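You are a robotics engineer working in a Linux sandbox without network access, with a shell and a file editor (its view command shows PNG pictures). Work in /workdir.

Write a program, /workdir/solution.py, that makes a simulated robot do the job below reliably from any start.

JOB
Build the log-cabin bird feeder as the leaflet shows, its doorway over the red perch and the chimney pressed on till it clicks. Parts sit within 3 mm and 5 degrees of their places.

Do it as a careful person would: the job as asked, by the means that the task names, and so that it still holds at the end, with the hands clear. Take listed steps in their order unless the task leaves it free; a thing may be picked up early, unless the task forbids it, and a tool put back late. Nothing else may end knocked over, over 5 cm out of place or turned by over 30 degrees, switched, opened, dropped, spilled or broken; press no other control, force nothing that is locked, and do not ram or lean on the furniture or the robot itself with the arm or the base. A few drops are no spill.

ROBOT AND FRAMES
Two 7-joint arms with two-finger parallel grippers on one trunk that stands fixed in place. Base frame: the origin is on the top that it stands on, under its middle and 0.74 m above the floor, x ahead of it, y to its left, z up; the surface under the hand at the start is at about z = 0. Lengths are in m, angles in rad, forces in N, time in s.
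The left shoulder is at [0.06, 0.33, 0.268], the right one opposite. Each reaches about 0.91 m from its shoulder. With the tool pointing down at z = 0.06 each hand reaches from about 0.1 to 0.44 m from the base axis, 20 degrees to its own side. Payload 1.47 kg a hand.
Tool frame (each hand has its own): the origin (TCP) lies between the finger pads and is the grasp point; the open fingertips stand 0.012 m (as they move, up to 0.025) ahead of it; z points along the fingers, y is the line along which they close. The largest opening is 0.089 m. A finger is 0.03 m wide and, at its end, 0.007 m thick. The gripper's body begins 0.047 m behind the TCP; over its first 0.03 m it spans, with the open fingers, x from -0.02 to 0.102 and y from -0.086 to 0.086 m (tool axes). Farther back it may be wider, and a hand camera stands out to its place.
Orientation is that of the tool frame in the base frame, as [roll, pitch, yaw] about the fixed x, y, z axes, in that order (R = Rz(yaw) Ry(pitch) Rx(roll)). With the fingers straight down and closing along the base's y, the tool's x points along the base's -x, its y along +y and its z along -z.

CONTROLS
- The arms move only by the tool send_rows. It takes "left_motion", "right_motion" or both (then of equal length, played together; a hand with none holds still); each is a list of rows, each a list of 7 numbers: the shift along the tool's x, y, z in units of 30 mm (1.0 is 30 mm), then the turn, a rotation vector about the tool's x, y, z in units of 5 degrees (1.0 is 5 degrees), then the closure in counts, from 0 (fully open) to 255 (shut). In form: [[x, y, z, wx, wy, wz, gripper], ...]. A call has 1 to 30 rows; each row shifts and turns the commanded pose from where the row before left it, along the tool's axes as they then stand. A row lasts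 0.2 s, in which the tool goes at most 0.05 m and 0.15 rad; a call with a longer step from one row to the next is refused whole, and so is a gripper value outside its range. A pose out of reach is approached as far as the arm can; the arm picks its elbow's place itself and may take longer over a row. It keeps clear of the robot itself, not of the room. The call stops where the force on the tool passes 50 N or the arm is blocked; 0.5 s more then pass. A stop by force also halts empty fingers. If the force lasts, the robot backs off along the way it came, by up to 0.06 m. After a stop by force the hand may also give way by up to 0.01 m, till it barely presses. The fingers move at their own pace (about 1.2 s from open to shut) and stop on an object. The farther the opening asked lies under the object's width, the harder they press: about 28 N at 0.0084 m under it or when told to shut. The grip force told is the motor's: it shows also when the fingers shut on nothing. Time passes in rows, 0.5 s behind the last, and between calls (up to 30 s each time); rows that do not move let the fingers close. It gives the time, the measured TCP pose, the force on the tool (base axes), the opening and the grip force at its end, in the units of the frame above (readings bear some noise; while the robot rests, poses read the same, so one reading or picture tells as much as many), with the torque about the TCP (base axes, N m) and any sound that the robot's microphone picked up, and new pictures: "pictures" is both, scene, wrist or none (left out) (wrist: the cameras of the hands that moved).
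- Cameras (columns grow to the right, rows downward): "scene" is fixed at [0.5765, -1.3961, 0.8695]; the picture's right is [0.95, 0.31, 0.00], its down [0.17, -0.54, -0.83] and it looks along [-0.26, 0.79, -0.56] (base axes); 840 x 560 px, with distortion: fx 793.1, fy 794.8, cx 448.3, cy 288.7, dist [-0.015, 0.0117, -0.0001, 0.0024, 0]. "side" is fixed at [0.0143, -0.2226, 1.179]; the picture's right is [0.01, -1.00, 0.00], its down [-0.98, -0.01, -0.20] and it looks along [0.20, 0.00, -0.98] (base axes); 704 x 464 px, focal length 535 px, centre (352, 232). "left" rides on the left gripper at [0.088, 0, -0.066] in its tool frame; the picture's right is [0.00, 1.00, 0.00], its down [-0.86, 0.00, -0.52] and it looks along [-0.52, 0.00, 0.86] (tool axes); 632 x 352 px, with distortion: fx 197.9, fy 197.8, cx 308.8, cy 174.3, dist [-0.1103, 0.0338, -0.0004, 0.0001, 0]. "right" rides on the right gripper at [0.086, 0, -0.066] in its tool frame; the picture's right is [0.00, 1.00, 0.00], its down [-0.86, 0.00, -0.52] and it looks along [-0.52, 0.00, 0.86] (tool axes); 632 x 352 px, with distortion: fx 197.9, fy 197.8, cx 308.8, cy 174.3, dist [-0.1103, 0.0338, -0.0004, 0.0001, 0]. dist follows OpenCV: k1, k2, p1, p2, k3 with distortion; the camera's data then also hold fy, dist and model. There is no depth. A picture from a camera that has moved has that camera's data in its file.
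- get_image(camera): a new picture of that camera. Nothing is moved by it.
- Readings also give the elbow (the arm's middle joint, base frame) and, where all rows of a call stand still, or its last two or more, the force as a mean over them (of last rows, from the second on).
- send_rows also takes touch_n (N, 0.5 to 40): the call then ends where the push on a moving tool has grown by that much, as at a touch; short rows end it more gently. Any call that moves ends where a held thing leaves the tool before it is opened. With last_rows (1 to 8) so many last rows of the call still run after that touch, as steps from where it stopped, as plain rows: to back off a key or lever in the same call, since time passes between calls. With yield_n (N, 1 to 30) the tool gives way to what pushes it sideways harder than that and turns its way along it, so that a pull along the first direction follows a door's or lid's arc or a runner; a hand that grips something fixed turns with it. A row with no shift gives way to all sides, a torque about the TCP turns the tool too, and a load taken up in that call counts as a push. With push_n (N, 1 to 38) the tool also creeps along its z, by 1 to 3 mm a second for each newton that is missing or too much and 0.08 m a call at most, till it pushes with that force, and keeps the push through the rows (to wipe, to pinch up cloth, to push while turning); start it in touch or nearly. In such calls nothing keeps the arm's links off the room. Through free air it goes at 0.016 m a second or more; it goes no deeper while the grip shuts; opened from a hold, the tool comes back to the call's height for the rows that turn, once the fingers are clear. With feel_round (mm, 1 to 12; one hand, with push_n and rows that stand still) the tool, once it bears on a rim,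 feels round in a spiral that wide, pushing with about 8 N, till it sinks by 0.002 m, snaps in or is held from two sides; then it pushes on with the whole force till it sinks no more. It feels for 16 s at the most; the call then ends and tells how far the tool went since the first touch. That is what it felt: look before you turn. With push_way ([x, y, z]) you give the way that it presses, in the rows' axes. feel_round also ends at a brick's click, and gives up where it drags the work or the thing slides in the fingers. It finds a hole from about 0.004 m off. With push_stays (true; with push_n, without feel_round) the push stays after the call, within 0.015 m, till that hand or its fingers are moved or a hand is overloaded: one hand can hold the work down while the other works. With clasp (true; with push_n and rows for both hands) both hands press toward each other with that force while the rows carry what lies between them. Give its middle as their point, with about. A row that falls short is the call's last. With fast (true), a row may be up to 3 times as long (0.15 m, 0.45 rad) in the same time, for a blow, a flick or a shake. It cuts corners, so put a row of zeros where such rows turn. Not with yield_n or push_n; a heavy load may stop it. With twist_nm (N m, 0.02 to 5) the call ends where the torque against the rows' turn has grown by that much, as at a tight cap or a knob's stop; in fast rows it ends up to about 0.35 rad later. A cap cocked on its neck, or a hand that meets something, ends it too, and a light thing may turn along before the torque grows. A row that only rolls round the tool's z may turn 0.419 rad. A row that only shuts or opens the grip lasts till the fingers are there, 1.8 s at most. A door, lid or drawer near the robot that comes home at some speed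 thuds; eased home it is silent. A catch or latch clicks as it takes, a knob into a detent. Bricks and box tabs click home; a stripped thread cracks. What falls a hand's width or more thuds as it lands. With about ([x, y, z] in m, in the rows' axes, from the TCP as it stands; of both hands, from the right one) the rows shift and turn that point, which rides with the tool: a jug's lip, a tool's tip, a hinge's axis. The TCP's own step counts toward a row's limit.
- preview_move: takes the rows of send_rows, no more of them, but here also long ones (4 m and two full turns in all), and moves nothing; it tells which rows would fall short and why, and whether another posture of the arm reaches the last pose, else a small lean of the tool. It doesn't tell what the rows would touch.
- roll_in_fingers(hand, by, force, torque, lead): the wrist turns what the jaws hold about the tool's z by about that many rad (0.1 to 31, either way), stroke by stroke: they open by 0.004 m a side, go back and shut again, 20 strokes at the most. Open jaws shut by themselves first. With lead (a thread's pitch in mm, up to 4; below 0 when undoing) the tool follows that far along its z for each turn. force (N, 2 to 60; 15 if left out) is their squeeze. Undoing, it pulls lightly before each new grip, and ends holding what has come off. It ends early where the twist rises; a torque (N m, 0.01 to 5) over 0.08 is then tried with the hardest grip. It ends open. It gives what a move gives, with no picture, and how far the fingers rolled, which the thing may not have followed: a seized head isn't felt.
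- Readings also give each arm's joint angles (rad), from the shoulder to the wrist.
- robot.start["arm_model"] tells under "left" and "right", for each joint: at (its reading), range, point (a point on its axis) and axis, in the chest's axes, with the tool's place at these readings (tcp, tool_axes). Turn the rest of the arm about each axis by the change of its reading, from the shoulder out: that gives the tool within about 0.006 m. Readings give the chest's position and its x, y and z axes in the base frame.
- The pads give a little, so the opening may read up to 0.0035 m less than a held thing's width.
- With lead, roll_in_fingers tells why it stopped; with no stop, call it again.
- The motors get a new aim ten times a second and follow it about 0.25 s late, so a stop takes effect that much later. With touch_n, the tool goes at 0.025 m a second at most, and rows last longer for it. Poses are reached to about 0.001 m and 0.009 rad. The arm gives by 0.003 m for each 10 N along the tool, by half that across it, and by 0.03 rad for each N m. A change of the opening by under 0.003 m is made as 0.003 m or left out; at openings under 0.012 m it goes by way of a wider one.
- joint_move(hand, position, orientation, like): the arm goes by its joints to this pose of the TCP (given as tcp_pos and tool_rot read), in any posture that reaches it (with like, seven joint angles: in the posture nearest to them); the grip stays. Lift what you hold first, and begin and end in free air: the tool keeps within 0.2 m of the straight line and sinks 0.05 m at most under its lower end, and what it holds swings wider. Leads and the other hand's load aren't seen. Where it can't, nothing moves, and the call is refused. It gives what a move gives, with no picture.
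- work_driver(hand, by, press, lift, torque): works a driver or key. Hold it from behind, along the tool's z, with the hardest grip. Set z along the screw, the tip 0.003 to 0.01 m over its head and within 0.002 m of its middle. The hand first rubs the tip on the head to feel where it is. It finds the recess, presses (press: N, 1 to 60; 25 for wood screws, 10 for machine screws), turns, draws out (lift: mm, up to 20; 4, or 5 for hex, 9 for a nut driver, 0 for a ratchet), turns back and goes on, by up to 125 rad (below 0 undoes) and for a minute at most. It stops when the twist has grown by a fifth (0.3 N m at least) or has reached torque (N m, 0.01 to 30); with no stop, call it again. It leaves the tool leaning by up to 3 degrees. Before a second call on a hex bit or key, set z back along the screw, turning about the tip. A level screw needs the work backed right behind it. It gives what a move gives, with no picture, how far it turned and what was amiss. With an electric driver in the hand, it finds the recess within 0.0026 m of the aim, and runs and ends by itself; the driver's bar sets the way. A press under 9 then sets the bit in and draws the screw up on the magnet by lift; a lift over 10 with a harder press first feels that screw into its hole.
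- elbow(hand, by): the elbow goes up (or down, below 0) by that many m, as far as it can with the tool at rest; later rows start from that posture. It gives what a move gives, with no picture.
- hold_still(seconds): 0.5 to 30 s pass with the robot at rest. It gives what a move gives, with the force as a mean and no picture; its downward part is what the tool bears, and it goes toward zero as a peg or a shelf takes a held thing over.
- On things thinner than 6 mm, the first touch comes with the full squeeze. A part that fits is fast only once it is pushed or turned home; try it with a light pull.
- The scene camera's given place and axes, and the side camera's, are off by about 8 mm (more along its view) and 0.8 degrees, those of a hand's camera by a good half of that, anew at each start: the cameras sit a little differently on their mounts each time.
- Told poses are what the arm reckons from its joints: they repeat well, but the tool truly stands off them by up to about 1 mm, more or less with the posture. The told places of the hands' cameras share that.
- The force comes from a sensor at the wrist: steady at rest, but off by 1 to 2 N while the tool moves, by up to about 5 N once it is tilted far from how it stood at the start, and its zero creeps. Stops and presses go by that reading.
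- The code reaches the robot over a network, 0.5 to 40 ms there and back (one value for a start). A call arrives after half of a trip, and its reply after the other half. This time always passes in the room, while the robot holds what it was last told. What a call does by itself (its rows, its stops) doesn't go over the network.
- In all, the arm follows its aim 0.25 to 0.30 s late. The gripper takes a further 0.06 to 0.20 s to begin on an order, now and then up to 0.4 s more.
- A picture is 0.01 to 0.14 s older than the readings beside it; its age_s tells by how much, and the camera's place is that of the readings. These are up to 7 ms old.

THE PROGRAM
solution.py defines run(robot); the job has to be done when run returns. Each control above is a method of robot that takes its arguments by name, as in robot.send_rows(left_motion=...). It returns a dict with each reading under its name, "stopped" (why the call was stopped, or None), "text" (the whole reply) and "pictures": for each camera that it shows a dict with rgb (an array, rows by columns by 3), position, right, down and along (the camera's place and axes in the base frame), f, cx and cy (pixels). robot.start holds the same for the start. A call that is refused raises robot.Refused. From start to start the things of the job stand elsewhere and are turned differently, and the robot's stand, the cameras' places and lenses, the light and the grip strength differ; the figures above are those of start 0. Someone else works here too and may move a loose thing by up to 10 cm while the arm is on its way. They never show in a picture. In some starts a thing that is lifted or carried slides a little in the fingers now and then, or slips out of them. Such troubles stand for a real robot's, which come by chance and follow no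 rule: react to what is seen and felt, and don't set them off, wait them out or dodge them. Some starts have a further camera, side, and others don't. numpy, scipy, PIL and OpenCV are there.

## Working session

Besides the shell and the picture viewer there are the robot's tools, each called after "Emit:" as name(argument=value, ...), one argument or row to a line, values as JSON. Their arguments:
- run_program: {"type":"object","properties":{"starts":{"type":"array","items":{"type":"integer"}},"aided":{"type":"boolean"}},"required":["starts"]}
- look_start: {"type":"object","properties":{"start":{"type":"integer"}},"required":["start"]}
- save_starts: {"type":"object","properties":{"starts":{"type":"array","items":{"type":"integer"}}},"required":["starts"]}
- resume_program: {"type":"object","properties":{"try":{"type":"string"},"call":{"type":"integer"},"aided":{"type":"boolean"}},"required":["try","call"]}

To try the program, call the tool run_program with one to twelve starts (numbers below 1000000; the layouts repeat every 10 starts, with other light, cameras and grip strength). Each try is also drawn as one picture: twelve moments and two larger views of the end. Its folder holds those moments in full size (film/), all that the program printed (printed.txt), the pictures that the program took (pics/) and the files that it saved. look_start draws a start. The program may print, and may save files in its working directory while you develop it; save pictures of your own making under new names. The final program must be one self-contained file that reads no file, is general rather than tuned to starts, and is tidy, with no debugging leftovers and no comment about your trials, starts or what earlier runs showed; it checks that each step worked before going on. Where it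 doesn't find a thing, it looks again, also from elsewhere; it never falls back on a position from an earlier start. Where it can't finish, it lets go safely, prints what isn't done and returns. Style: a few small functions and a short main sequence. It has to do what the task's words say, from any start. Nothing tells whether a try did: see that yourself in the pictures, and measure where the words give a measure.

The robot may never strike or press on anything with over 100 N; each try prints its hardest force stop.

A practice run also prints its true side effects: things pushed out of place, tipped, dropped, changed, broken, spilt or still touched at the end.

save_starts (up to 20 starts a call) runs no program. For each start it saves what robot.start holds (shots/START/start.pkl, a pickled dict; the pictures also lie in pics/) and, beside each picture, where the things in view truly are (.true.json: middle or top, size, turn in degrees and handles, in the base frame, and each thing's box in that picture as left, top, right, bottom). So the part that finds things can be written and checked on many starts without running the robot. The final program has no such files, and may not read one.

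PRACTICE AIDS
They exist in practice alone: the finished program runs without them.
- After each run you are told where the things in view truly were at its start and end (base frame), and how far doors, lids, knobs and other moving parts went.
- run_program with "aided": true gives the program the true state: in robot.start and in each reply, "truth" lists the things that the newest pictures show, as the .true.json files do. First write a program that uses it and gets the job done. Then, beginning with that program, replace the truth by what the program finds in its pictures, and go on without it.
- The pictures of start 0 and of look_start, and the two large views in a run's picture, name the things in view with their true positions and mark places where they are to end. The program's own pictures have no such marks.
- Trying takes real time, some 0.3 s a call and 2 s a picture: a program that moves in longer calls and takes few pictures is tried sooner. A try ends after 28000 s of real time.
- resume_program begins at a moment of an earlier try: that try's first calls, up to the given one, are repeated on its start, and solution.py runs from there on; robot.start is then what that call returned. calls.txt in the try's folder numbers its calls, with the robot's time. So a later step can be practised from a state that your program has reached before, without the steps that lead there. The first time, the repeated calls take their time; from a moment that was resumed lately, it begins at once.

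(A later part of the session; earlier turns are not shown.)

Emit:
run_program(
  starts=[20,21,22,23,24,25,26,27,28,29],
)

```text
start 20: the program ran to its end; ended at 534 s after 353 calls; force stops 0; side effects: none; picture: runs/015_start20/film.png
truly, at the start (base frame, m): long log middle [0.25, -0.108, 0.01], turned 5.0 degrees; long log middle [0.273, -0.049, 0.01], turned -2.0 degrees; long log middle [0.251, 0.007, 0.01], turned -2.0 degrees; long log middle [0.273, 0.059, 0.01], turned 6.0 degrees; long log middle [0.27, 0.124, 0.01], turned 2.0 degrees; short log middle [0.166, -0.48, 0.01], turned -108.0 degrees; short log middle [0.244, -0.483, 0.01], turned -83.0 degrees; short log middle [0.159, -0.65, 0.01], turned -101.0 degrees; short log middle [0.234, -0.679, 0.01], turned -92.0 degrees; door block middle [0.199, 0.208, 0.01], turned -84.0 degrees; feeder gable middle [0.383, -0.661, 0.035], turned -90.0 degrees; door block middle [0.256, 0.221, 0.01], turned -97.0 degrees; feeder gable middle [0.46, -0.722, 0.035], turned -75.0 degrees; seed cup middle [0.331, 0.218, 0.02], turned -71.0 degrees; feeder roof middle [0.379, -0.496, 0.047], turned -88.0 degrees; feeder chimney middle [0.497, 0.172, 0.02], turned -170.0 degrees
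truly, at the end (base frame, m): long log middle [0.255, -0.26, 0.026], turned 90.0 degrees; long log middle [0.355, -0.262, 0.026], turned -90.0 degrees; long log middle [0.355, -0.261, 0.066], turned -90.0 degrees; long log middle [0.255, -0.262, 0.106], turned -90.0 degrees; long log middle [0.356, -0.262, 0.106], turned -90.0 degrees; short log middle [0.306, -0.331, 0.086], turned 0.0 degrees; short log middle [0.305, -0.191, 0.046], turned 0.0 degrees; short log middle [0.306, -0.331, 0.046], turned 0.0 degrees; short log middle [0.305, -0.192, 0.086], turned 0.0 degrees; door block middle [0.256, -0.191, 0.066], turned -90.0 degrees; feeder gable middle [0.306, -0.191, 0.151], turned -90.0 degrees; door block middle [0.256, -0.331, 0.066], turned -90.0 degrees; feeder gable middle [0.306, -0.33, 0.151], turned -90.0 degrees; seed cup middle [0.306, -0.261, 0.036], turned -48.0 degrees; feeder roof middle [0.306, -0.261, 0.172], turned -90.0 degrees; feeder chimney middle [0.306, -0.261, 0.226], turned -171.0 degrees
cpu 43 looks 80

start 21: the program ran to its end; ended at 567 s after 376 calls; force stops 0; side effects: none; picture: runs/015_start21/film.png
truly, at the start (base frame, m): long log middle [0.315, -0.096, 0.01], turned 0.0 degrees; long log middle [0.294, -0.041, 0.01], turned -2.0 degrees; long log middle [0.209, 0.006, 0.01], turned 1.0 degrees; long log middle [0.276, 0.063, 0.01], turned 7.0 degrees; long log middle [0.277, 0.131, 0.01], turned -1.0 degrees; short log middle [0.175, -0.457, 0.01], turned -91.0 degrees; short log middle [0.259, -0.482, 0.01], turned -90.0 degrees; short log middle [0.083, -0.563, 0.01], turned -122.0 degrees; short log middle [0.181, -0.676, 0.01], turned -99.0 degrees; door block middle [0.104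, 0.132, 0.01], turned -87.0 degrees; feeder gable middle [0.386, -0.651, 0.035], turned -88.0 degrees; door block middle [0.281, 0.214, 0.01], turned -106.0 degrees; feeder gable middle [0.392, -0.721, 0.035], turned -99.0 degrees; seed cup middle [0.436, 0.098, 0.02], turned -102.0 degrees; feeder roof middle [0.387, -0.5, 0.047], turned -87.0 degrees; feeder chimney middle [0.348, 0.184, 0.02], turned -170.0 degrees
truly, at the end (base frame, m): long log middle [0.257, -0.26, 0.026], turned -90.0 degrees; long log middle [0.255, -0.261, 0.106], turned -90.0 degrees; long log middle [0.356, -0.261, 0.106], turned -91.0 degrees; long log middle [0.356, -0.261, 0.026], turned -91.0 degrees; long log middle [0.357, -0.261, 0.066], turned -90.0 degrees; short log middle [0.306, -0.33, 0.086], turned 0.0 degrees; short log middle [0.307, -0.19, 0.046], turned -1.0 degrees; short log middle [0.306, -0.33, 0.046], turned -180.0 degrees; short log middle [0.306, -0.19, 0.086], turned 0.0 degrees; door block middle [0.255, -0.33, 0.066], turned -91.0 degrees; feeder gable middle [0.306, -0.19, 0.151], turned -90.0 degrees; door block middle [0.256, -0.19, 0.066], turned -107.0 degrees; feeder gable middle [0.306, -0.33, 0.151], turned -90.0 degrees; seed cup middle [0.305, -0.26, 0.036], turned -81.0 degrees; feeder roof middle [0.306, -0.261, 0.172], turned -90.0 degrees; feeder chimney middle [0.306, -0.261, 0.226], turned -170.0 degrees
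cpu 57 looks 86

start 22: the program ran to its end; ended at 536 s after 367 calls; force stops 0; side effects: none; picture: runs/015_start22/film.png
truly, at the start (base frame, m): long log middle [0.29, -0.112, 0.01], turned -6.0 degrees; long log middle [0.288, -0.053, 0.01], turned 4.0 degrees; long log middle [0.259, 0.009, 0.01], turned 1.0 degrees; long log middle [0.272, 0.063, 0.01], turned -2.0 degrees; long log middle [0.282, 0.115, 0.01], turned 0.0 degrees; short log middle [0.141, -0.458, 0.01], turned -116.0 degrees; short log middle [0.233, -0.487, 0.01], turned -86.0 degrees; short log middle [0.104, -0.665, 0.01], turned -104.0 degrees; short log middle [0.229, -0.689, 0.01], turned -63.0 degrees; door block middle [0.073, 0.153, 0.01], turned -59.0 degrees; feeder gable middle [0.377, -0.653, 0.035], turned -88.0 degrees; door block middle [0.241, 0.21, 0.01], turned -88.0 degrees; feeder gable middle [0.396, -0.732, 0.035], turned -69.0 degrees; seed cup middle [0.329, 0.175, 0.02], turned -103.0 degrees; feeder roof middle [0.393, -0.503, 0.047], turned -96.0 degrees; feeder chimney middle [0.51, 0.052, 0.02], turned -156.0 degrees
truly, at the end (base frame, m): long log middle [0.356, -0.262, 0.026], turned -90.0 degrees; long log middle [0.255, -0.262, 0.026], turned -91.0 degrees; long log middle [0.355, -0.262, 0.066], turned -90.0 degrees; long log middle [0.255, -0.262, 0.106], turned -90.0 degrees; long log middle [0.356, -0.262, 0.106], turned -90.0 degrees; short log middle [0.304, -0.332, 0.086], turned 0.0 degrees; short log middle [0.306, -0.192, 0.046], turned 0.0 degrees; short log middle [0.305, -0.192, 0.086], turned 0.0 degrees; short log middle [0.305, -0.331, 0.046], turned 0.0 degrees; door block middle [0.256, -0.191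, 0.066], turned -45.0 degrees; feeder gable middle [0.306, -0.192, 0.151], turned -90.0 degrees; door block middle [0.254, -0.331, 0.066], turned -90.0 degrees; feeder gable middle [0.305, -0.332, 0.151], turned -91.0 degrees; seed cup middle [0.305, -0.261, 0.036], turned -59.0 degrees; feeder roof middle [0.306, -0.263, 0.172], turned -90.0 degrees; feeder chimney middle [0.306, -0.263, 0.226], turned -157.0 degrees
cpu 47 looks 81

start 23: the program ran to its end; ended at 548 s after 375 calls; force stops 0; side effects: none; picture: runs/015_start23/film.png
truly, at the start (base frame, m): long log middle [0.295, -0.107, 0.01], turned 8.0 degrees; long log middle [0.302, -0.044, 0.01], turned 2.0 degrees; long log middle [0.292, 0.013, 0.01], turned 3.0 degrees; long log middle [0.296, 0.068, 0.01], turned 0.0 degrees; long log middle [0.261, 0.124, 0.01], turned -5.0 degrees; short log middle [0.161, -0.464, 0.01], turned -74.0 degrees; short log middle [0.234, -0.465, 0.01], turned -87.0 degrees; short log middle [0.155, -0.634, 0.01], turned -108.0 degrees; short log middle [0.239, -0.654, 0.01], turned -95.0 degrees; door block middle [0.192, 0.214, 0.01], turned -71.0 degrees; feeder gable middle [0.365, -0.654, 0.035], turned -86.0 degrees; door block middle [0.275, 0.201, 0.01], turned -81.0 degrees; feeder gable middle [0.402, -0.713, 0.035], turned -98.0 degrees; seed cup middle [0.341, 0.222, 0.02], turned -82.0 degrees; feeder roof middle [0.4, -0.509, 0.047], turned -94.0 degrees; feeder chimney middle [0.505, 0.051, 0.02], turned -166.0 degrees
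truly, at the end (base frame, m): long log middle [0.256, -0.263, 0.026], turned -90.0 degrees; long log middle [0.356, -0.262, 0.026], turned -90.0 degrees; long log middle [0.356, -0.262, 0.066], turned -90.0 degrees; long log middle [0.255, -0.262, 0.106], turned -90.0 degrees; long log middle [0.355, -0.262, 0.106], turned -90.0 degrees; short log middle [0.305, -0.332, 0.086], turned 0.0 degrees; short log middle [0.306, -0.192, 0.046], turned 0.0 degrees; short log middle [0.305, -0.192, 0.086], turned 0.0 degrees; short log middle [0.306, -0.332, 0.046], turned 0.0 degrees; door block middle [0.256, -0.192, 0.066], turned -71.0 degrees; feeder gable middle [0.305, -0.331, 0.151], turned -90.0 degrees; door block middle [0.256, -0.332, 0.066], turned -90.0 degrees; feeder gable middle [0.305, -0.191, 0.151], turned -90.0 degrees; seed cup middle [0.305, -0.261, 0.036], turned -60.0 degrees; feeder roof middle [0.305, -0.26, 0.172], turned -90.0 degrees; feeder chimney middle [0.305, -0.26, 0.226], turned 171.0 degrees
cpu 44 looks 80

start 24: the program ran to its end; ended at 553 s after 366 calls; force stops 0; side effects: none; picture: runs/015_start24/film.png
truly, at the start (base frame, m): long log middle [0.266, -0.114, 0.01], turned 2.0 degrees; long log middle [0.258, -0.047, 0.01], turned -1.0 degrees; long log middle [0.282, 0.005, 0.01], turned 0.0 degrees; long log middle [0.269, 0.054, 0.01], turned 2.0 degrees; long log middle [0.213, 0.109, 0.01], turned -6.0 degrees; short log middle [0.159, -0.477, 0.01], turned -64.0 degrees; short log middle [0.239, -0.488, 0.01], turned -89.0 degrees; short log middle [0.108, -0.665, 0.01], turned -59.0 degrees; short log middle [0.228, -0.673, 0.01], turned -93.0 degrees; door block middle [0.161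, 0.186, 0.01], turned -129.0 degrees; feeder gable middle [0.445, -0.644, 0.035], turned -96.0 degrees; door block middle [0.295, 0.174, 0.01], turned -78.0 degrees; feeder gable middle [0.467, -0.725, 0.035], turned -114.0 degrees; seed cup middle [0.447, 0.109, 0.02], turned -117.0 degrees; feeder roof middle [0.394, -0.5, 0.047], turned -93.0 degrees; feeder chimney middle [0.353, 0.229, 0.02], turned -152.0 degrees
truly, at the end (base frame, m): long log middle [0.256, -0.262, 0.026], turned -90.0 degrees; long log middle [0.356, -0.261, 0.026], turned -90.0 degrees; long log middle [0.356, -0.261, 0.066], turned -90.0 degrees; long log middle [0.356, -0.261, 0.106], turned -91.0 degrees; long log middle [0.256, -0.261, 0.106], turned -90.0 degrees; short log middle [0.306, -0.331, 0.086], turned 0.0 degrees; short log middle [0.306, -0.191, 0.046], turned 0.0 degrees; short log middle [0.307, -0.191, 0.086], turned -1.0 degrees; short log middle [0.306, -0.331, 0.046], turned 0.0 degrees; door block middle [0.256, -0.191, 0.066], turned -136.0 degrees; feeder gable middle [0.305, -0.191, 0.151], turned -91.0 degrees; door block middle [0.256, -0.331, 0.066], turned -90.0 degrees; feeder gable middle [0.306, -0.331, 0.151], turned -90.0 degrees; seed cup middle [0.305, -0.261, 0.036], turned -95.0 degrees; feeder roof middle [0.306, -0.26, 0.172], turned -90.0 degrees; feeder chimney middle [0.306, -0.26, 0.226], turned -152.0 degrees
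cpu 52 looks 86

start 25: the program ran to its end; ended at 174 s after 103 calls; force stops 0; side effects: none; picture: runs/015_start25/film.png
truly, at the start (base frame, m): long log middle [0.224, -0.106, 0.01], turned -6.0 degrees; long log middle [0.289, -0.045, 0.01], turned 3.0 degrees; long log middle [0.282, 0.005, 0.01], turned 0.0 degrees; long log middle [0.29, 0.062, 0.01], turned -7.0 degrees; long log middle [0.303, 0.124, 0.01], turned 0.0 degrees; short log middle [0.153, -0.446, 0.01], turned -105.0 degrees; short log middle [0.26, -0.468, 0.01], turned -96.0 degrees; short log middle [0.164, -0.663, 0.01], turned -80.0 degrees; short log middle [0.23, -0.666, 0.01], turned -89.0 degrees; door block middle [0.253, 0.224, 0.01], turned -104.0 degrees; feeder gable middle [0.359, -0.659, 0.035], turned -90.0 degrees; door block middle [0.157, 0.087, 0.01], turned -65.0 degrees; feeder gable middle [0.434, -0.726, 0.035], turned -82.0 degrees; seed cup middle [0.333, 0.187, 0.02], turned -89.0 degrees; feeder roof middle [0.415, -0.517, 0.047], turned -89.0 degrees; feeder chimney middle [0.524, 0.131, 0.02], turned 158.0 degrees
truly, at the end (base frame, m): long log middle [0.254, -0.261, 0.026], turned -90.0 degrees; long log middle [0.354, -0.261, 0.026], turned -90.0 degrees; long log middle [0.282, 0.005, 0.01], turned 0.0 degrees; long log middle [0.29, 0.062, 0.01], turned -7.0 degrees; long log middle [0.303, 0.124, 0.01], turned 0.0 degrees; short log middle [0.153, -0.446, 0.01], turned -105.0 degrees; short log middle [0.202, -0.47, 0.01], turned -95.0 degrees; short log middle [0.164, -0.663, 0.01], turned -80.0 degrees; short log middle [0.23, -0.666, 0.01], turned -89.0 degrees; door block middle [0.253, 0.224, 0.01],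 turned -104.0 degrees; feeder gable middle [0.359, -0.659, 0.035], turned -90.0 degrees; door block middle [0.157, 0.087, 0.01], turned -65.0 degrees; feeder gable middle [0.434, -0.726, 0.035], turned -82.0 degrees; seed cup middle [0.305, -0.261, 0.036], turned -156.0 degrees; feeder roof middle [0.415, -0.517, 0.047], turned -89.0 degrees; feeder chimney middle [0.524, 0.131, 0.02], turned 158.0 degrees
Not done: the short log slipped out of the fingers
cpu 23 looks 30

start 26: the program ran to its end; ended at 390 s after 254 calls; force stops 0; side effects: none; picture: runs/015_start26/film.png
truly, at the start (base frame, m): long log middle [0.256, -0.108, 0.01], turned 6.0 degrees; long log middle [0.24, -0.046, 0.01], turned 5.0 degrees; long log middle [0.309, 0.015, 0.01], turned 3.0 degrees; long log middle [0.282, 0.06, 0.01], turned 0.0 degrees; long log middle [0.19, 0.12, 0.01], turned -2.0 degrees; short log middle [0.16, -0.472, 0.01], turned -96.0 degrees; short log middle [0.274, -0.473, 0.01], turned -92.0 degrees; short log middle [0.162, -0.661, 0.01], turned -76.0 degrees; short log middle [0.241, -0.704, 0.01], turned -88.0 degrees; door block middle [0.093, 0.069, 0.01], turned -116.0 degrees; feeder gable middle [0.406, -0.653, 0.035], turned -85.0 degrees; door block middle [0.272, 0.182, 0.01], turned -96.0 degrees; feeder gable middle [0.378, -0.714, 0.035], turned -103.0 degrees; seed cup middle [0.34, 0.213, 0.02], turned -76.0 degrees; feeder roof middle [0.41, -0.498, 0.047], turned -90.0 degrees; feeder chimney middle [0.326, 0.12, 0.02], turned 170.0 degrees
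truly, at the end (base frame, m): long log middle [0.254, -0.262, 0.026], turned -90.0 degrees; long log middle [0.354, -0.262, 0.026], turned -90.0 degrees; long log middle [0.32, -0.087, 0.01], turned -34.0 degrees; long log middle [0.254, -0.261, 0.106], turned 90.0 degrees; long log middle [0.355, -0.262, 0.066], turned -91.0 degrees; short log middle [0.305, -0.332, 0.086], turned 0.0 degrees; short log middle [0.305, -0.192, 0.046], turned 0.0 degrees; short log middle [0.304, -0.331, 0.046], turned 0.0 degrees; short log middle [0.304, -0.191, 0.086], turned 0.0 degrees; door block middle [0.255, -0.191, 0.066], turned -162.0 degrees; feeder gable middle [0.406, -0.653, 0.035], turned -85.0 degrees; door block middle [0.253, -0.331, 0.066], turned -90.0 degrees; feeder gable middle [0.378, -0.714, 0.035], turned -103.0 degrees; seed cup middle [0.304, -0.261, 0.036], turned -54.0 degrees; feeder roof middle [0.41, -0.498, 0.047], turned -90.0 degrees; feeder chimney middle [0.326, 0.12, 0.02], turned 170.0 degrees
Not done: the long log slipped out of the fingers
cpu 39 looks 62

start 27: the program ran to its end; ended at 537 s after 364 calls; force stops 0; side effects: none; picture: runs/015_start27/film.png
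truly, at the start (base frame, m): long log middle [0.245, -0.107, 0.01], turned 8.0 degrees; long log middle [0.272, -0.043, 0.01], turned 1.0 degrees; long log middle [0.206, 0.006, 0.01], turned -4.0 degrees; long log middle [0.26, 0.061, 0.01], turned 2.0 degrees; long log middle [0.289, 0.121, 0.01], turned 2.0 degrees; short log middle [0.154, -0.435, 0.01], turned -80.0 degrees; short log middle [0.215, -0.488, 0.01], turned -97.0 degrees; short log middle [0.125, -0.606, 0.01], turned -104.0 degrees; short log middle [0.236, -0.666, 0.01], turned -108.0 degrees; door block middle [0.122, 0.065, 0.01], turned -87.0 degrees; feeder gable middle [0.441, -0.658, 0.035], turned -95.0 degrees; door block middle [0.182, 0.209, 0.01], turned -63.0 degrees; feeder gable middle [0.463, -0.71, 0.035], turned -91.0 degrees; seed cup middle [0.338, 0.2, 0.02], turned -76.0 degrees; feeder roof middle [0.387, -0.516, 0.047], turned -92.0 degrees; feeder chimney middle [0.448, 0.134, 0.02], turned -176.0 degrees
truly, at the end (base frame, m): long log middle [0.255, -0.261, 0.026], turned -90.0 degrees; long log middle [0.355, -0.261, 0.066], turned -90.0 degrees; long log middle [0.354, -0.261, 0.026], turned -90.0 degrees; long log middle [0.254, -0.26, 0.106], turned -90.0 degrees; long log middle [0.355, -0.261, 0.106], turned -90.0 degrees; short log middle [0.303, -0.33, 0.086], turned 0.0 degrees; short log middle [0.304, -0.19, 0.046], turned 0.0 degrees; short log middle [0.304, -0.33, 0.046], turned 0.0 degrees; short log middle [0.305, -0.19, 0.086], turned -1.0 degrees; door block middle [0.254, -0.33, 0.066], turned -90.0 degrees; feeder gable middle [0.305, -0.191, 0.151], turned -90.0 degrees; door block middle [0.255, -0.191, 0.066], turned -47.0 degrees;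 feeder gable middle [0.305, -0.33, 0.151], turned -91.0 degrees; seed cup middle [0.304, -0.261, 0.036], turned -53.0 degrees; feeder roof middle [0.305, -0.261, 0.172], turned -90.0 degrees; feeder chimney middle [0.305, -0.261, 0.226], turned -176.0 degrees
cpu 46 looks 81

start 28: the program ran to its end; ended at 549 s after 365 calls; force stops 0; side effects: none; picture: runs/015_start28/film.png
truly, at the start (base frame, m): long log middle [0.308, -0.097, 0.01], turned -2.0 degrees; long log middle [0.292, -0.047, 0.01], turned 3.0 degrees; long log middle [0.268, 0.015, 0.01], turned -1.0 degrees; long log middle [0.28, 0.063, 0.01], turned -1.0 degrees; long log middle [0.333, 0.12, 0.01], turned -6.0 degrees; short log middle [0.162, -0.417, 0.01], turned -103.0 degrees; short log middle [0.237, -0.479, 0.01], turned -84.0 degrees; short log middle [0.095, -0.603, 0.01], turned -122.0 degrees; short log middle [0.2, -0.677, 0.01], turned -84.0 degrees; door block middle [0.164, 0.2, 0.01], turned -110.0 degrees; feeder gable middle [0.417, -0.656, 0.035], turned -95.0 degrees; door block middle [0.263, 0.211, 0.01], turned -82.0 degrees; feeder gable middle [0.41, -0.719, 0.035], turned -79.0 degrees; seed cup middle [0.325, 0.202, 0.02], turned -92.0 degrees; feeder roof middle [0.376, -0.516, 0.047], turned -88.0 degrees; feeder chimney middle [0.493, 0.19, 0.02], turned 171.0 degrees
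truly, at the end (base frame, m): long log middle [0.257, -0.26, 0.026], turned -91.0 degrees; long log middle [0.356, -0.262, 0.026], turned -91.0 degrees; long log middle [0.356, -0.261, 0.066], turned -91.0 degrees; long log middle [0.256, -0.259, 0.106], turned -91.0 degrees; long log middle [0.356, -0.261, 0.106], turned -91.0 degrees; short log middle [0.305, -0.33, 0.086], turned -1.0 degrees; short log middle [0.308, -0.191, 0.046], turned -1.0 degrees; short log middle [0.304, -0.33, 0.046], turned 179.0 degrees; short log middle [0.307, -0.19, 0.086], turned -1.0 degrees; door block middle [0.257, -0.189, 0.066], turned -111.0 degrees; feeder gable middle [0.308, -0.19, 0.151], turned -91.0 degrees; door block middle [0.254, -0.329, 0.066], turned -92.0 degrees; feeder gable middle [0.305, -0.33, 0.151], turned -91.0 degrees; seed cup middle [0.306, -0.26, 0.036], turned -70.0 degrees; feeder roof middle [0.307, -0.261, 0.172], turned -91.0 degrees; feeder chimney middle [0.307, -0.261, 0.226], turned 167.0 degrees
cpu 44 looks 79

start 29: the program ran to its end; ended at 605 s after 425 calls; force stops 0; side effects: none; picture: runs/015_start29/film.png
truly, at the start (base frame, m): long log middle [0.327, -0.104, 0.01], turned -3.0 degrees; long log middle [0.29, -0.043, 0.01], turned 3.0 degrees; long log middle [0.272, 0.016, 0.01], turned -1.0 degrees; long log middle [0.248, 0.067, 0.01], turned -1.0 degrees; long log middle [0.298, 0.115, 0.01], turned 1.0 degrees; short log middle [0.156, -0.488, 0.01], turned -62.0 degrees; short log middle [0.251, -0.472, 0.01], turned -105.0 degrees; short log middle [0.176, -0.677, 0.01], turned -66.0 degrees; short log middle [0.252, -0.653, 0.01], turned -92.0 degrees; door block middle [0.086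, 0.093, 0.01], turned -114.0 degrees; feeder gable middle [0.367, -0.653, 0.035], turned -91.0 degrees; door block middle [0.237, 0.191, 0.01], turned -85.0 degrees; feeder gable middle [0.451, -0.708, 0.035], turned -80.0 degrees; seed cup middle [0.44, 0.09, 0.02], turned -83.0 degrees; feeder roof middle [0.391, -0.513, 0.047], turned -89.0 degrees; feeder chimney middle [0.501, 0.193, 0.02], turned 167.0 degrees
truly, at the end (base frame, m): long log middle [0.254, -0.26, 0.026], turned -90.0 degrees; long log middle [0.355, -0.26, 0.026], turned -90.0 degrees; long log middle [0.355, -0.26, 0.066], turned -90.0 degrees; long log middle [0.255, -0.26, 0.106], turned -90.0 degrees; long log middle [0.355, -0.26, 0.106], turned -90.0 degrees; short log middle [0.306, -0.33, 0.086], turned 0.0 degrees; short log middle [0.306, -0.19, 0.046], turned 0.0 degrees; short log middle [0.306, -0.19, 0.086], turned 0.0 degrees; short log middle [0.305, -0.33, 0.046], turned 0.0 degrees; door block middle [0.255, -0.329, 0.066], turned -158.0 degrees; feeder gable middle [0.305, -0.329, 0.151], turned -90.0 degrees; door block middle [0.255, -0.189, 0.066], turned -90.0 degrees; feeder gable middle [0.306, -0.189, 0.151], turned -90.0 degrees; seed cup middle [0.305, -0.259, 0.036], turned -105.0 degrees; feeder roof middle [0.305, -0.259, 0.172], turned -90.0 degrees; feeder chimney middle [0.305, -0.259, 0.226], turned 166.0 degrees
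cpu 49 looks 84
```

```bash
cd /workdir; cat dev/trace.py; cat dev/lg.sh; for r in runs/015_*; do echo $r $(grep -c nudge $r/log.txt) nudges $(grep -c SLID $r/log.txt) slid $(grep -c '^.*miss' $r/log.txt) miss $(grep -c setdown $r/log.txt) setdown; done; tail -25 runs/015_start25/log.txt | cut -c1-260; echo; tail -25 runs/015_start26/log.txt | cut -c1-260
```

```text
import pickle as _pickle, time as _time, traceback as _tb
_EVENTS, _LINES, _N = [], [], [0]
def _mm(pose):
    return f"{np.round(pose[:3,3]*1000,1).tolist()} {np.round(np.degrees(turn_of(pose)),1).tolist()}"
def _pp(p):
    return f"{p.kind.name}({p.pose[0,3]*1000:.0f},{p.pose[1,3]*1000:.0f},{p.pose[2,3]*1000:.0f},{np.degrees(yaw_of(p.pose)):.0f})"
def _fmt(a):
    if isinstance(a, np.ndarray) and a.shape == (4, 4): return _mm(a)
    if isinstance(a, Part): return _pp(a)
    if isinstance(a, Kind): return a.name
    if isinstance(a, Arm): return a.side
    if isinstance(a, (list, tuple)): return "[" + " ".join(_fmt(x) for x in a) + "]"
    if isinstance(a, (float, np.floating)): return f"{a:.4f}"
    return str(a)
def TRACE(tag, *a):
    if tag == "send":
        arm, n, opt = a; r = arm.reply
        snd = [l for l in r["text"].splitlines() if not l.startswith(("left", "right", "time", "chest", "stopped"))]
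        _LINES.append(f"  {r['time']:.1f} {arm.side[0]} n{n} {opt or ''} p{np.round(arm.angles(arm.pose),4).tolist()} F{arm.read('wrist_force')} T{arm.read('torque')} gap {arm.gap} {arm.read('grasp_force')} {(r['stopped'] or '').replace('the force on the tool changed by as much as was asked; the commanded pose now lies on the row','TOUCH').replace('s line, as far along as the tool got','')} {snd or ''}")
        _EVENTS.append(("text", r["text"], [k for k in r]))
    elif tag == "preview":
        if "short" in a[1]: _LINES.append(f"  preview {a[0].tolist()} {a[1][20:200]}")
    elif tag == "off":
        _LINES[-1] += " off " + _mm(a[1])
    elif tag == "look":
        arm = a[0]
        _EVENTS.append(("look", dict(side=arm.side, pose=arm.pose, gap=arm.gap, mount=arm.mount, n=_N[0], parts=[(p.kind.name, p.pose) for p in a[1]])))
        _LINES.append(f"  look#{_N[0]} {arm.side}"); _N[0] += 1
    elif tag == "mount":
        _LINES.append(f"mount {a[0].side} {_mm(a[0].mount)} floor {_mm(a[1])} {_fmt(a[2])}")
        _EVENTS.append(("mount", a[0].side, a[0].mount, a[1]))
    elif tag == "seen":
        _LINES.append(f"  seen {_fmt(a[0])} n={len(a[1])}")
    else:
        _LINES.append(("" if tag == "step" else " ") + tag + " " + " ".join(_fmt(x) for x in a))
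        _EVENTS.append((tag, _N[0] - 1, [x.name if isinstance(x, Kind) else (x.kind.name, x.pose) if isinstance(x, Part) else x for x in a if not isinstance(x, (Arm, list))]))
_run = run
def run(robot):
    t = _time.process_time()
    try:
        _run(robot)
    except Exception:
        _LINES.append(_tb.format_exc()); print(_tb.format_exc()[-200:])
    open("log.txt", "w").write("\n".join(_LINES) + "\n")
    _pickle.dump(_EVENTS, open("events.pkl", "wb"))
    print("cpu", round(_time.process_time() - t), "looks", _N[0])
#!/bin/bash
# lg.sh run first-step [last-step] : compact log
awk -v a=$2 -v b=${3:-99} '/^step/{n++} n>=a && n<=b' /workdir/runs/$1*/log.txt | grep -v '^  [0-9].* off [^T]*$' | grep -v "^  [0-9.]* [lr] n1  p.* gap [0-9.]* 0\.[0-9]  $" | sed -E 's/ T\[[^]]*\]//; s/stopped in //; s/\((left|right) hand\): //; s/\.0([],])/\1/g; s/, /,/g; s/\[-?0,-?0,-?0\]//g' | awk '/look#/{printf "%s", $1; next} {print}' | cut -c1-${W:-200}
runs/015_start20 4 nudges 1 slid 0 miss 0 setdown
runs/015_start21 0 nudges 3 slid 0 miss 1 setdown
runs/015_start22 3 nudges 3 slid 0 miss 0 setdown
runs/015_start23 10 nudges 1 slid 0 miss 0 setdown
runs/015_start24 4 nudges 2 slid 0 miss 0 setdown
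runs/015_start25 0 nudges 0 slid 0 miss 0 setdown
runs/015_start26 0 nudges 0 slid 0 miss 0 setdown
runs/015_start27 6 nudges 3 slid 0 miss 0 setdown
runs/015_start28 9 nudges 1 slid 0 miss 0 setdown
runs/015_start29 24 nudges 2 slid 2 miss 0 setdown
 hold long log [0.0, 0.1, -0.0] [0.0, -0.0, -0.0] [0.9268 82] [354.7, -260.2, 156.1] [-0.1, -0.2, -90.1]
 floor [-0.2, 0.1, 0.0] [0.0, 0.0, 0.0] [0.8760 258]
  145.2 l n1  p[0.3544, -0.2982, 0.1712, -1.573, 0.204, -0.0006] F[0.2, 0.4, 0.0] T[-0.08, 0.03, -0.01] gap 0.0244 27.6  ['head pan, tilt: [-0.529, 1.061]'] off [0.3, -0.6, -0.9] [0.0, 0.2, -0.1]
  151.2 l n26 {'touch_n': 4} p[0.354, -0.2983, 0.0448, -1.573, 0.204, -0.0016] F[0.0, 1.1, 0.6] T[-0.14, 0.05, -0.01] gap 0.0244 27.6 stopped in row 26 (left hand): TOUCH' ['head pan, tilt: [-0.529, 1.061]']
 seated [0.3, 0.1, -0.6] [-0.0, -0.2, 0.1]
  152.4 l n1  p[0.354, -0.2983, 0.0447, -1.573, 0.204, -0.0006] F[0.2, 0.5, 0.2] T[-0.07, 0.03, 0.0] gap 0.0324 0.0  ['head pan, tilt: [-0.529, 1.061]']
  153.7 l n4  p[0.3539, -0.2971, 0.184, -1.573, 0.204, -0.0016] F[-0.2, 0.3, -0.8] T[-0.07, -0.02, 0.01] gap 0.0324 0.0  ['head pan, tilt: [-0.529, 1.061]'] off [-1.0, -0.1, 0.1] [-0.0, 0.2, -0.1]
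  look#26 left
 check long log [-1.3, 0.2, 0.0] [0.0, 0.0, -0.3] [0.7414 116]
  157.6 l n16  p[0.2992, 0.1997, 0.2807, -1.572, -0.004, -0.0004] F[0.1, 0.5, -0.1] T[-0.09, 0.01, 0.01] gap 0.0324 0.1  ['head pan, tilt: [-0.529, 1.061]'] off [0.3, 0.8, -0.7] [-0.0, -0.2, 0.1]
step short log [0.0, 70.0, 36.0] [0.0, 0.0, 0.0]
 grasp short log(260,-469,0,83) [ 0.26  -0.469  0.028 -1.685  0.    -0.   ]
  159.8 r n8  p[0.2593, -0.4689, 0.1792, -1.686, 0.005, -0.0006] F[0.0, -0.1, -0.3] T[0.02, -0.02, 0.01] gap 0.0888 0.0  ['head pan, tilt: [-0.529, 1.061]'] off [0.1, 0.5, 0.8] [-0.0, 0.3, 0.1]
  look#27 right
  seen [short log(153,-446,0,74) short log(260,-468,0,83) roof(413,-517,0,91)] n=14
  163.0 r n1  p[0.2593, -0.469, 0.1792, -1.686, 0.003, 0.0016] F[0.1, 0.0, -0.2] T[0.0, 0.01, 0.01] gap 0.036 0.1  ['head pan, tilt: [-0.529, 1.061]']
  164.3 r n4  p[0.2605, -0.4686, 0.0982, -1.684, 0.002, 0.0006] F[0.0, -0.2, -0.1] T[0.03, -0.01, 0.02] gap 0.036 0.0  ['head pan, tilt: [-0.529, 1.061]'] off [0.4, -0.9, -0.2] [0.0, 0.1, -0.1]
  167.9 r n15 {'touch_n': 4} p[0.2605, -0.4683, 0.0277, -1.686, 0.002, 0.0006] F[0.1, -0.2, -0.2] T[0.03, 0.01, 0.01] gap 0.036 0.0  ['head pan, tilt: [-0.529, 1.061]'] off [0.1, -0.9, 0.3] [0.0, 0.1, -0.0]
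  169.2 r n1  p[0.2605, -0.4682, 0.0277, -1.684, 0.002, 0.0006] F[0.2, -0.2, -0.2] T[0.02, 0.01, 0.02] gap 0.0244 28.1  ['head pan, tilt: [-0.529, 1.061]']
  look#28 right
 near short log [-0.2, 0.1, 0.0] [0.0, 0.0, 0.1] [0.9766 128] [259.7, -467.9, 0.0] [-0.0, -0.0, -96.5]
  170.7 r n4  p[0.2599, -0.4683, 0.182, -1.686, 0.003, 0.0016] F[0.2, -0.1, -0.2] T[0.01, 0.02, 0.01] gap 0.0 11.1 stopped in row 4 (right hand): the held thing left the tool; the commanded pose is now the measured one ['head pan, tilt: [-0.529, 1.061]', 'hear
  172.6 r n1  p[0.2599, -0.4683, 0.1819, -1.686, 0.002, 0.0006] F[0.3, -0.1, -0.3] T[0.01, 0.03, 0.0] gap 0.0888 0.0  ['head pan, tilt: [-0.529, 1.061]']
  173.8 r n3  p[0.2593, -0.4689, 0.2625, -1.686, 0.003, 0.0016] F[-0.1, 0.0, -0.4] T[0.0, -0.02, 0.01] gap 0.0888 0.0  ['head pan, tilt: [-0.529, 1.061]'] off [0.7, 0.5, -0.5] [-0.0, -0.0, 0.0]
  look#29 right

 hold long log [-0.1, -0.1, 0.1] [0.0, -0.9, -0.2] [0.8780 82] [253.3, -262.3, 153.8] [-0.7, -0.6, -90.6]
 floor [-0.8, 0.7, 0.0] [0.0, 0.0, -0.5] [0.6218 156]
  366.0 l n1  p[0.2533, -0.3013, 0.1702, -1.585, 0.187, 0.0016] F[0.7, -0.3, -0.3] T[0.04, 0.09, 0.0] gap 0.0244 27.7   off [0.5, 0.7, -0.2] [0.1, 0.2, 0.3]
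  368.7 l n10 {'touch_n': 4} p[0.2536, -0.3004, 0.1264, -1.582, 0.173, -0.0004] F[1.8, -0.2, -0.3] T[0.06, 0.11, 0.01] gap 0.0244 27.6 stopped in row 10 (left hand): TOUCH' 
 seated [-0.7, -0.3, 1.9] [0.1, 0.6, -0.1]
  369.8 l n1  p[0.2527, -0.301, 0.1277, -1.579, 0.185, -0.0056] F[0.8, -0.1, 0.1] T[0.02, 0.12, -0.02] gap 0.0323 0.1  
  370.8 l n2  p[0.2532, -0.3006, 0.1871, -1.579, 0.185, -0.0056] F[1.0, -0.1, -0.1] T[0.0, 0.12, -0.03] gap 0.0323 0.1   off [-0.1, 0.8, -0.7] [-0.2, 0.1, -0.0]
  look#58 left
 check long log [-0.4, 0.4, 0.0] [0.0, 0.0, 0.4] [0.8678 121]
step long log [50.0, 0.0, 96.0] [0.0, 0.0, 90.0]
 grasp long log(308,15,0,3) [0.346 0.017 0.03  0.048 0.2   0.   ]
  375.1 l n18  p[0.3463, 0.0174, 0.1813, 0.047, 0.195, 0.0016] F[0.4, 0.2, -0.2] T[-0.03, 0.03, 0.0] gap 0.0323 0.0   off [0.3, -0.3, -1.8] [0.1, -0.3, 0.0]
  look#59 left
  seen [long log(309,16,0,3) chimney(327,119,0,0)] n=6
  377.6 l n1  p[0.3462, 0.0171, 0.1811, 0.045, 0.195, 0.0036] F[0.2, 0.2, -0.2] T[-0.04, 0.01, 0.0] gap 0.0363 0.0  
  378.8 l n3  p[0.347, 0.0171, 0.1008, 0.044, 0.204, 0.0036] F[0.5, 0.0, -0.4] T[0.02, 0.07, 0.0] gap 0.0363 0.1   off [0.5, 0.3, -0.7] [0.2, 0.2, 0.1]
  382.3 l n15 {'touch_n': 4} p[0.3468, 0.017, 0.0304, 0.045, 0.204, 0.0016] F[0.2, 0.2, -0.2] T[-0.04, 0.02, 0.0] gap 0.0363 0.1   off [0.2, 0.4, -0.4] [0.1, 0.2, 0.0]
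  383.7 l n1  p[0.3468, 0.017, 0.0303, 0.045, 0.196, -0.0016] F[0.3, -0.1, -0.2] T[0.01, 0.04, 0.0] gap 0.0244 27.6  
  look#60 left
 near long log [0.4, -0.5, 0.0] [0.0, 0.0, -0.1] [0.9762 84] [309.1, 15.2, 0.0] [0.0, 0.0, 2.5]
  385.1 l n4  p[0.3467, 0.0184, 0.1855, 0.045, 0.196, -0.0004] F[0.2, 0.1, -0.9] T[-0.02, 0.01, -0.01] gap 0.0244 28.6   off [-0.1, -1.1, 0.6] [-0.1, -0.3, 0.0]
  387.4 l n18  p[0.3504, -0.1418, 0.1858, -0.769, 0.194, 0.0036] F[0.3, -0.2, -0.3] T[0.01, 0.04, -0.01] gap 0.0 18.5 stopped in row 10 (left hand): the held thing left the tool; the commanded pose is now the measured one ['heard: thud']
  389.3 l n1  p[0.3507, -0.1418, 0.1858, -0.769, 0.196, 0.0016] F[0.6, 0.1, -0.2] T[-0.03, 0.09, -0.02] gap 0.0884 0.0  
  390.2 l n2  p[0.3502, -0.1411, 0.2654, -0.769, 0.196, 0.0016] F[0.4, -0.5, 0.0] T[0.07, 0.06, -0.01] gap 0.0884 0.0   off [-0.7, -0.4, 0.3] [-0.1, 0.1, -0.0]
  look#61 left
```

```bash
cd /workdir; for r in runs/015_*; do echo "== $r"; awk '/^step/{s=$0; n++} /^ wide/{w=$0} /^ hold/{h=$0} /SLID/{print n, "SLID", w, "|", h}  /nudge/{c[n]++; l[n]=$NF; nm[n]=s} END{for(k in c) print k, "nudges", c[k], l[k], nm[k]}' $r/log.txt | sed -E 's/\.0([],])/\1/g; s/, /,/g' | cut -c1-210; done
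```

```text
== runs/015_start20
13 SLID  wide gable [-0.3,-0.2,-1] [0.1,-0.6,-0.2] [0.9683 63] |  hold gable [0.5,-0.3,-0.2] [-0,-0.3,-0.1] [0.7969 64] [302.7,-192.4,152.8] [-0,-0.2,-0.3]
13 nudges 2 0.0139 step gable [0,70,116] [0,0,0]
14 nudges 2 0.0148 step gable [0,-70,116] [0,0,0]
== runs/015_start21
1 SLID  wide seed cup [-1.2,-0.1,0.9] [-0,-0.3,-0] [0.8511 47] |  hold seed cup [-0.1,-0.1,-0.1] [-0.1,-0.2,0] [0.6875 48] [304.1,-260.6,154.4] [-0,-0.1,-0.4]
13 SLID  wide gable [0.1,-0.1,-1.6] [0.2,-0.4,-0.1] [1.0000 62] |  hold gable [0.4,-0.3,-0.2] [0,0.4,0] [0.8254 63] [304.5,-191.4,154.8] [-0,0.8,-0.3]
14 SLID  wide gable [-0.4,0.1,-1.9] [-0.1,-0.4,0.1] [0.9355 62] |  hold gable [0.2,0.3,-0.2] [-0,0.5,0] [0.7541 61] [307.3,-329.6,206.1] [-0.2,0.8,0.5]
== runs/015_start22
1 SLID  wide seed cup [-1.9,-0,-0] [-0.1,0.1,-0] [0.9167 48] |  hold seed cup [0.7,0.2,-0.2] [0,-0.4,-0] [0.6667 48] [305.1,-261,154.3] [-0.1,-0.4,-0.2]
13 SLID  wide gable [-0.2,0,-1.4] [-0,-0.4,-0.2] [0.9516 62] |  hold gable [-0.1,0,-0.2] [-0,0.2,-0.2] [0.7705 61] [305.7,-191.7,154.9] [0.1,0.3,-0.6]
16 SLID  wide chimney [-1.2,0.6,1.5] [0.2,3.3,-0] [0.6716 67] |  hold chimney [-0.3,0.4,0.1] [0,0.1,0] [0.5075 67] [304.2,-261.2,240.8] [-0,0.1,-23.1]
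10 nudges 2 0.0274 step short log [0,-70,76] [0,0,0]
16 nudges 1 0.0033 step chimney [0,0,206] [0,0,0]
== runs/015_start23
13 SLID  wide gable [0,-0.1,-2.2] [0,-2,-0.1] [0.9375 64] |  hold gable [-0.1,-0.2,-0.1] [0,0.4,-0] [0.7302 63] [304.9,-192.4,154.1] [-0.2,0.5,-0.1]
14 nudges 10 0.0142 step gable [0,-70,116] [0,0,0]
== runs/015_start24
1 SLID  wide seed cup [-0.6,-0.3,0.8] [0,-0.2,-0] [0.8723 47] |  hold seed cup [0.7,-0.5,-0.2] [-0.1,-0.1,-0] [0.6875 48] [304.9,-260,154.4] [0.1,-0,-0.1]
14 SLID  wide gable [0.5,0.1,-2.9] [0.1,-2.7,0.3] [0.8750 48] |  hold gable [0.5,0.3,-0.3] [0,-0.1,0.2] [0.6562 64] [302.9,-329.7,203.8] [-0.1,-0.5,-0.4]
9 nudges 2 0.0546 step short log [0,70,76] [0,0,0]
10 nudges 2 0.0542 step short log [0,-70,76] [0,0,0]
== runs/015_start25
== runs/015_start26
== runs/015_start27
1 SLID  wide seed cup [-1.2,-0.2,0.5] [0.3,-0.1,-0] [0.8936 47] |  hold seed cup [0.5,-0.2,-0.2] [-0,-0,-0] [0.6458 48] [304.7,-260.6,155.2] [-0,0.2,-0.2]
10 SLID  wide short log [0.1,-0.3,-0.9] [-0.6,-2.5,-0.9] [0.8560 125] |  hold short log [-0.5,-0.4,0.2] [-0,-1.1,-0.5] [0.6032 126] [303.5,-330.4,154.6] [0,-1.2,-1.2]
15 SLID  wide roof [-0.6,0.7,2.4] [0.4,-0.1,0] [0.8202 228] |  hold roof [-0.1,0.3,0.6] [-0.1,-0.1,-0.2] [0.6309 233] [306.5,-260.6,207.5] [0,-0,-91.3]
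5 nudges 2 0.0947 step short log [0,-70,36] [0,0,0]
9 nudges 2 0.0546 step short log [0,70,76] [0,0,0]
14 nudges 2 0.0147 step gable [0,-70,116] [0,0,0]
== runs/015_start28
1 SLID  wide seed cup [-2.9,0.1,-1.7] [0.1,-1.2,-0] [0.9565 46] |  hold seed cup [0.1,0.1,-0] [0,0,0] [0.5870 46] [305,-260.1,155.3] [-0.1,-0.1,-0.1]
12 nudges 9 0.0056 step long log [50,0,96] [0,0,90]
== runs/015_start29
1 SLID  wide seed cup [-0.4,0.4,-1.6] [0.1,-1.2,-0] [0.8163 49] |  hold seed cup [0.2,0,-0.1] [-0,-0.2,0] [0.5000 48] [304.5,-260.7,154.5] [-0.2,-0.5,-0.1]
16 SLID  wide chimney [-0.9,-0.7,1.4] [0.3,1.9,-0] [0.8209 67] |  hold chimney [-0.9,-0.6,0.1] [0,0.1,0] [0.5522 67] [303.9,-258.2,241.6] [-0.1,0.3,-22.6]
14 nudges 24 0.0132 step gable [0,-70,116] [0,0,0]
```

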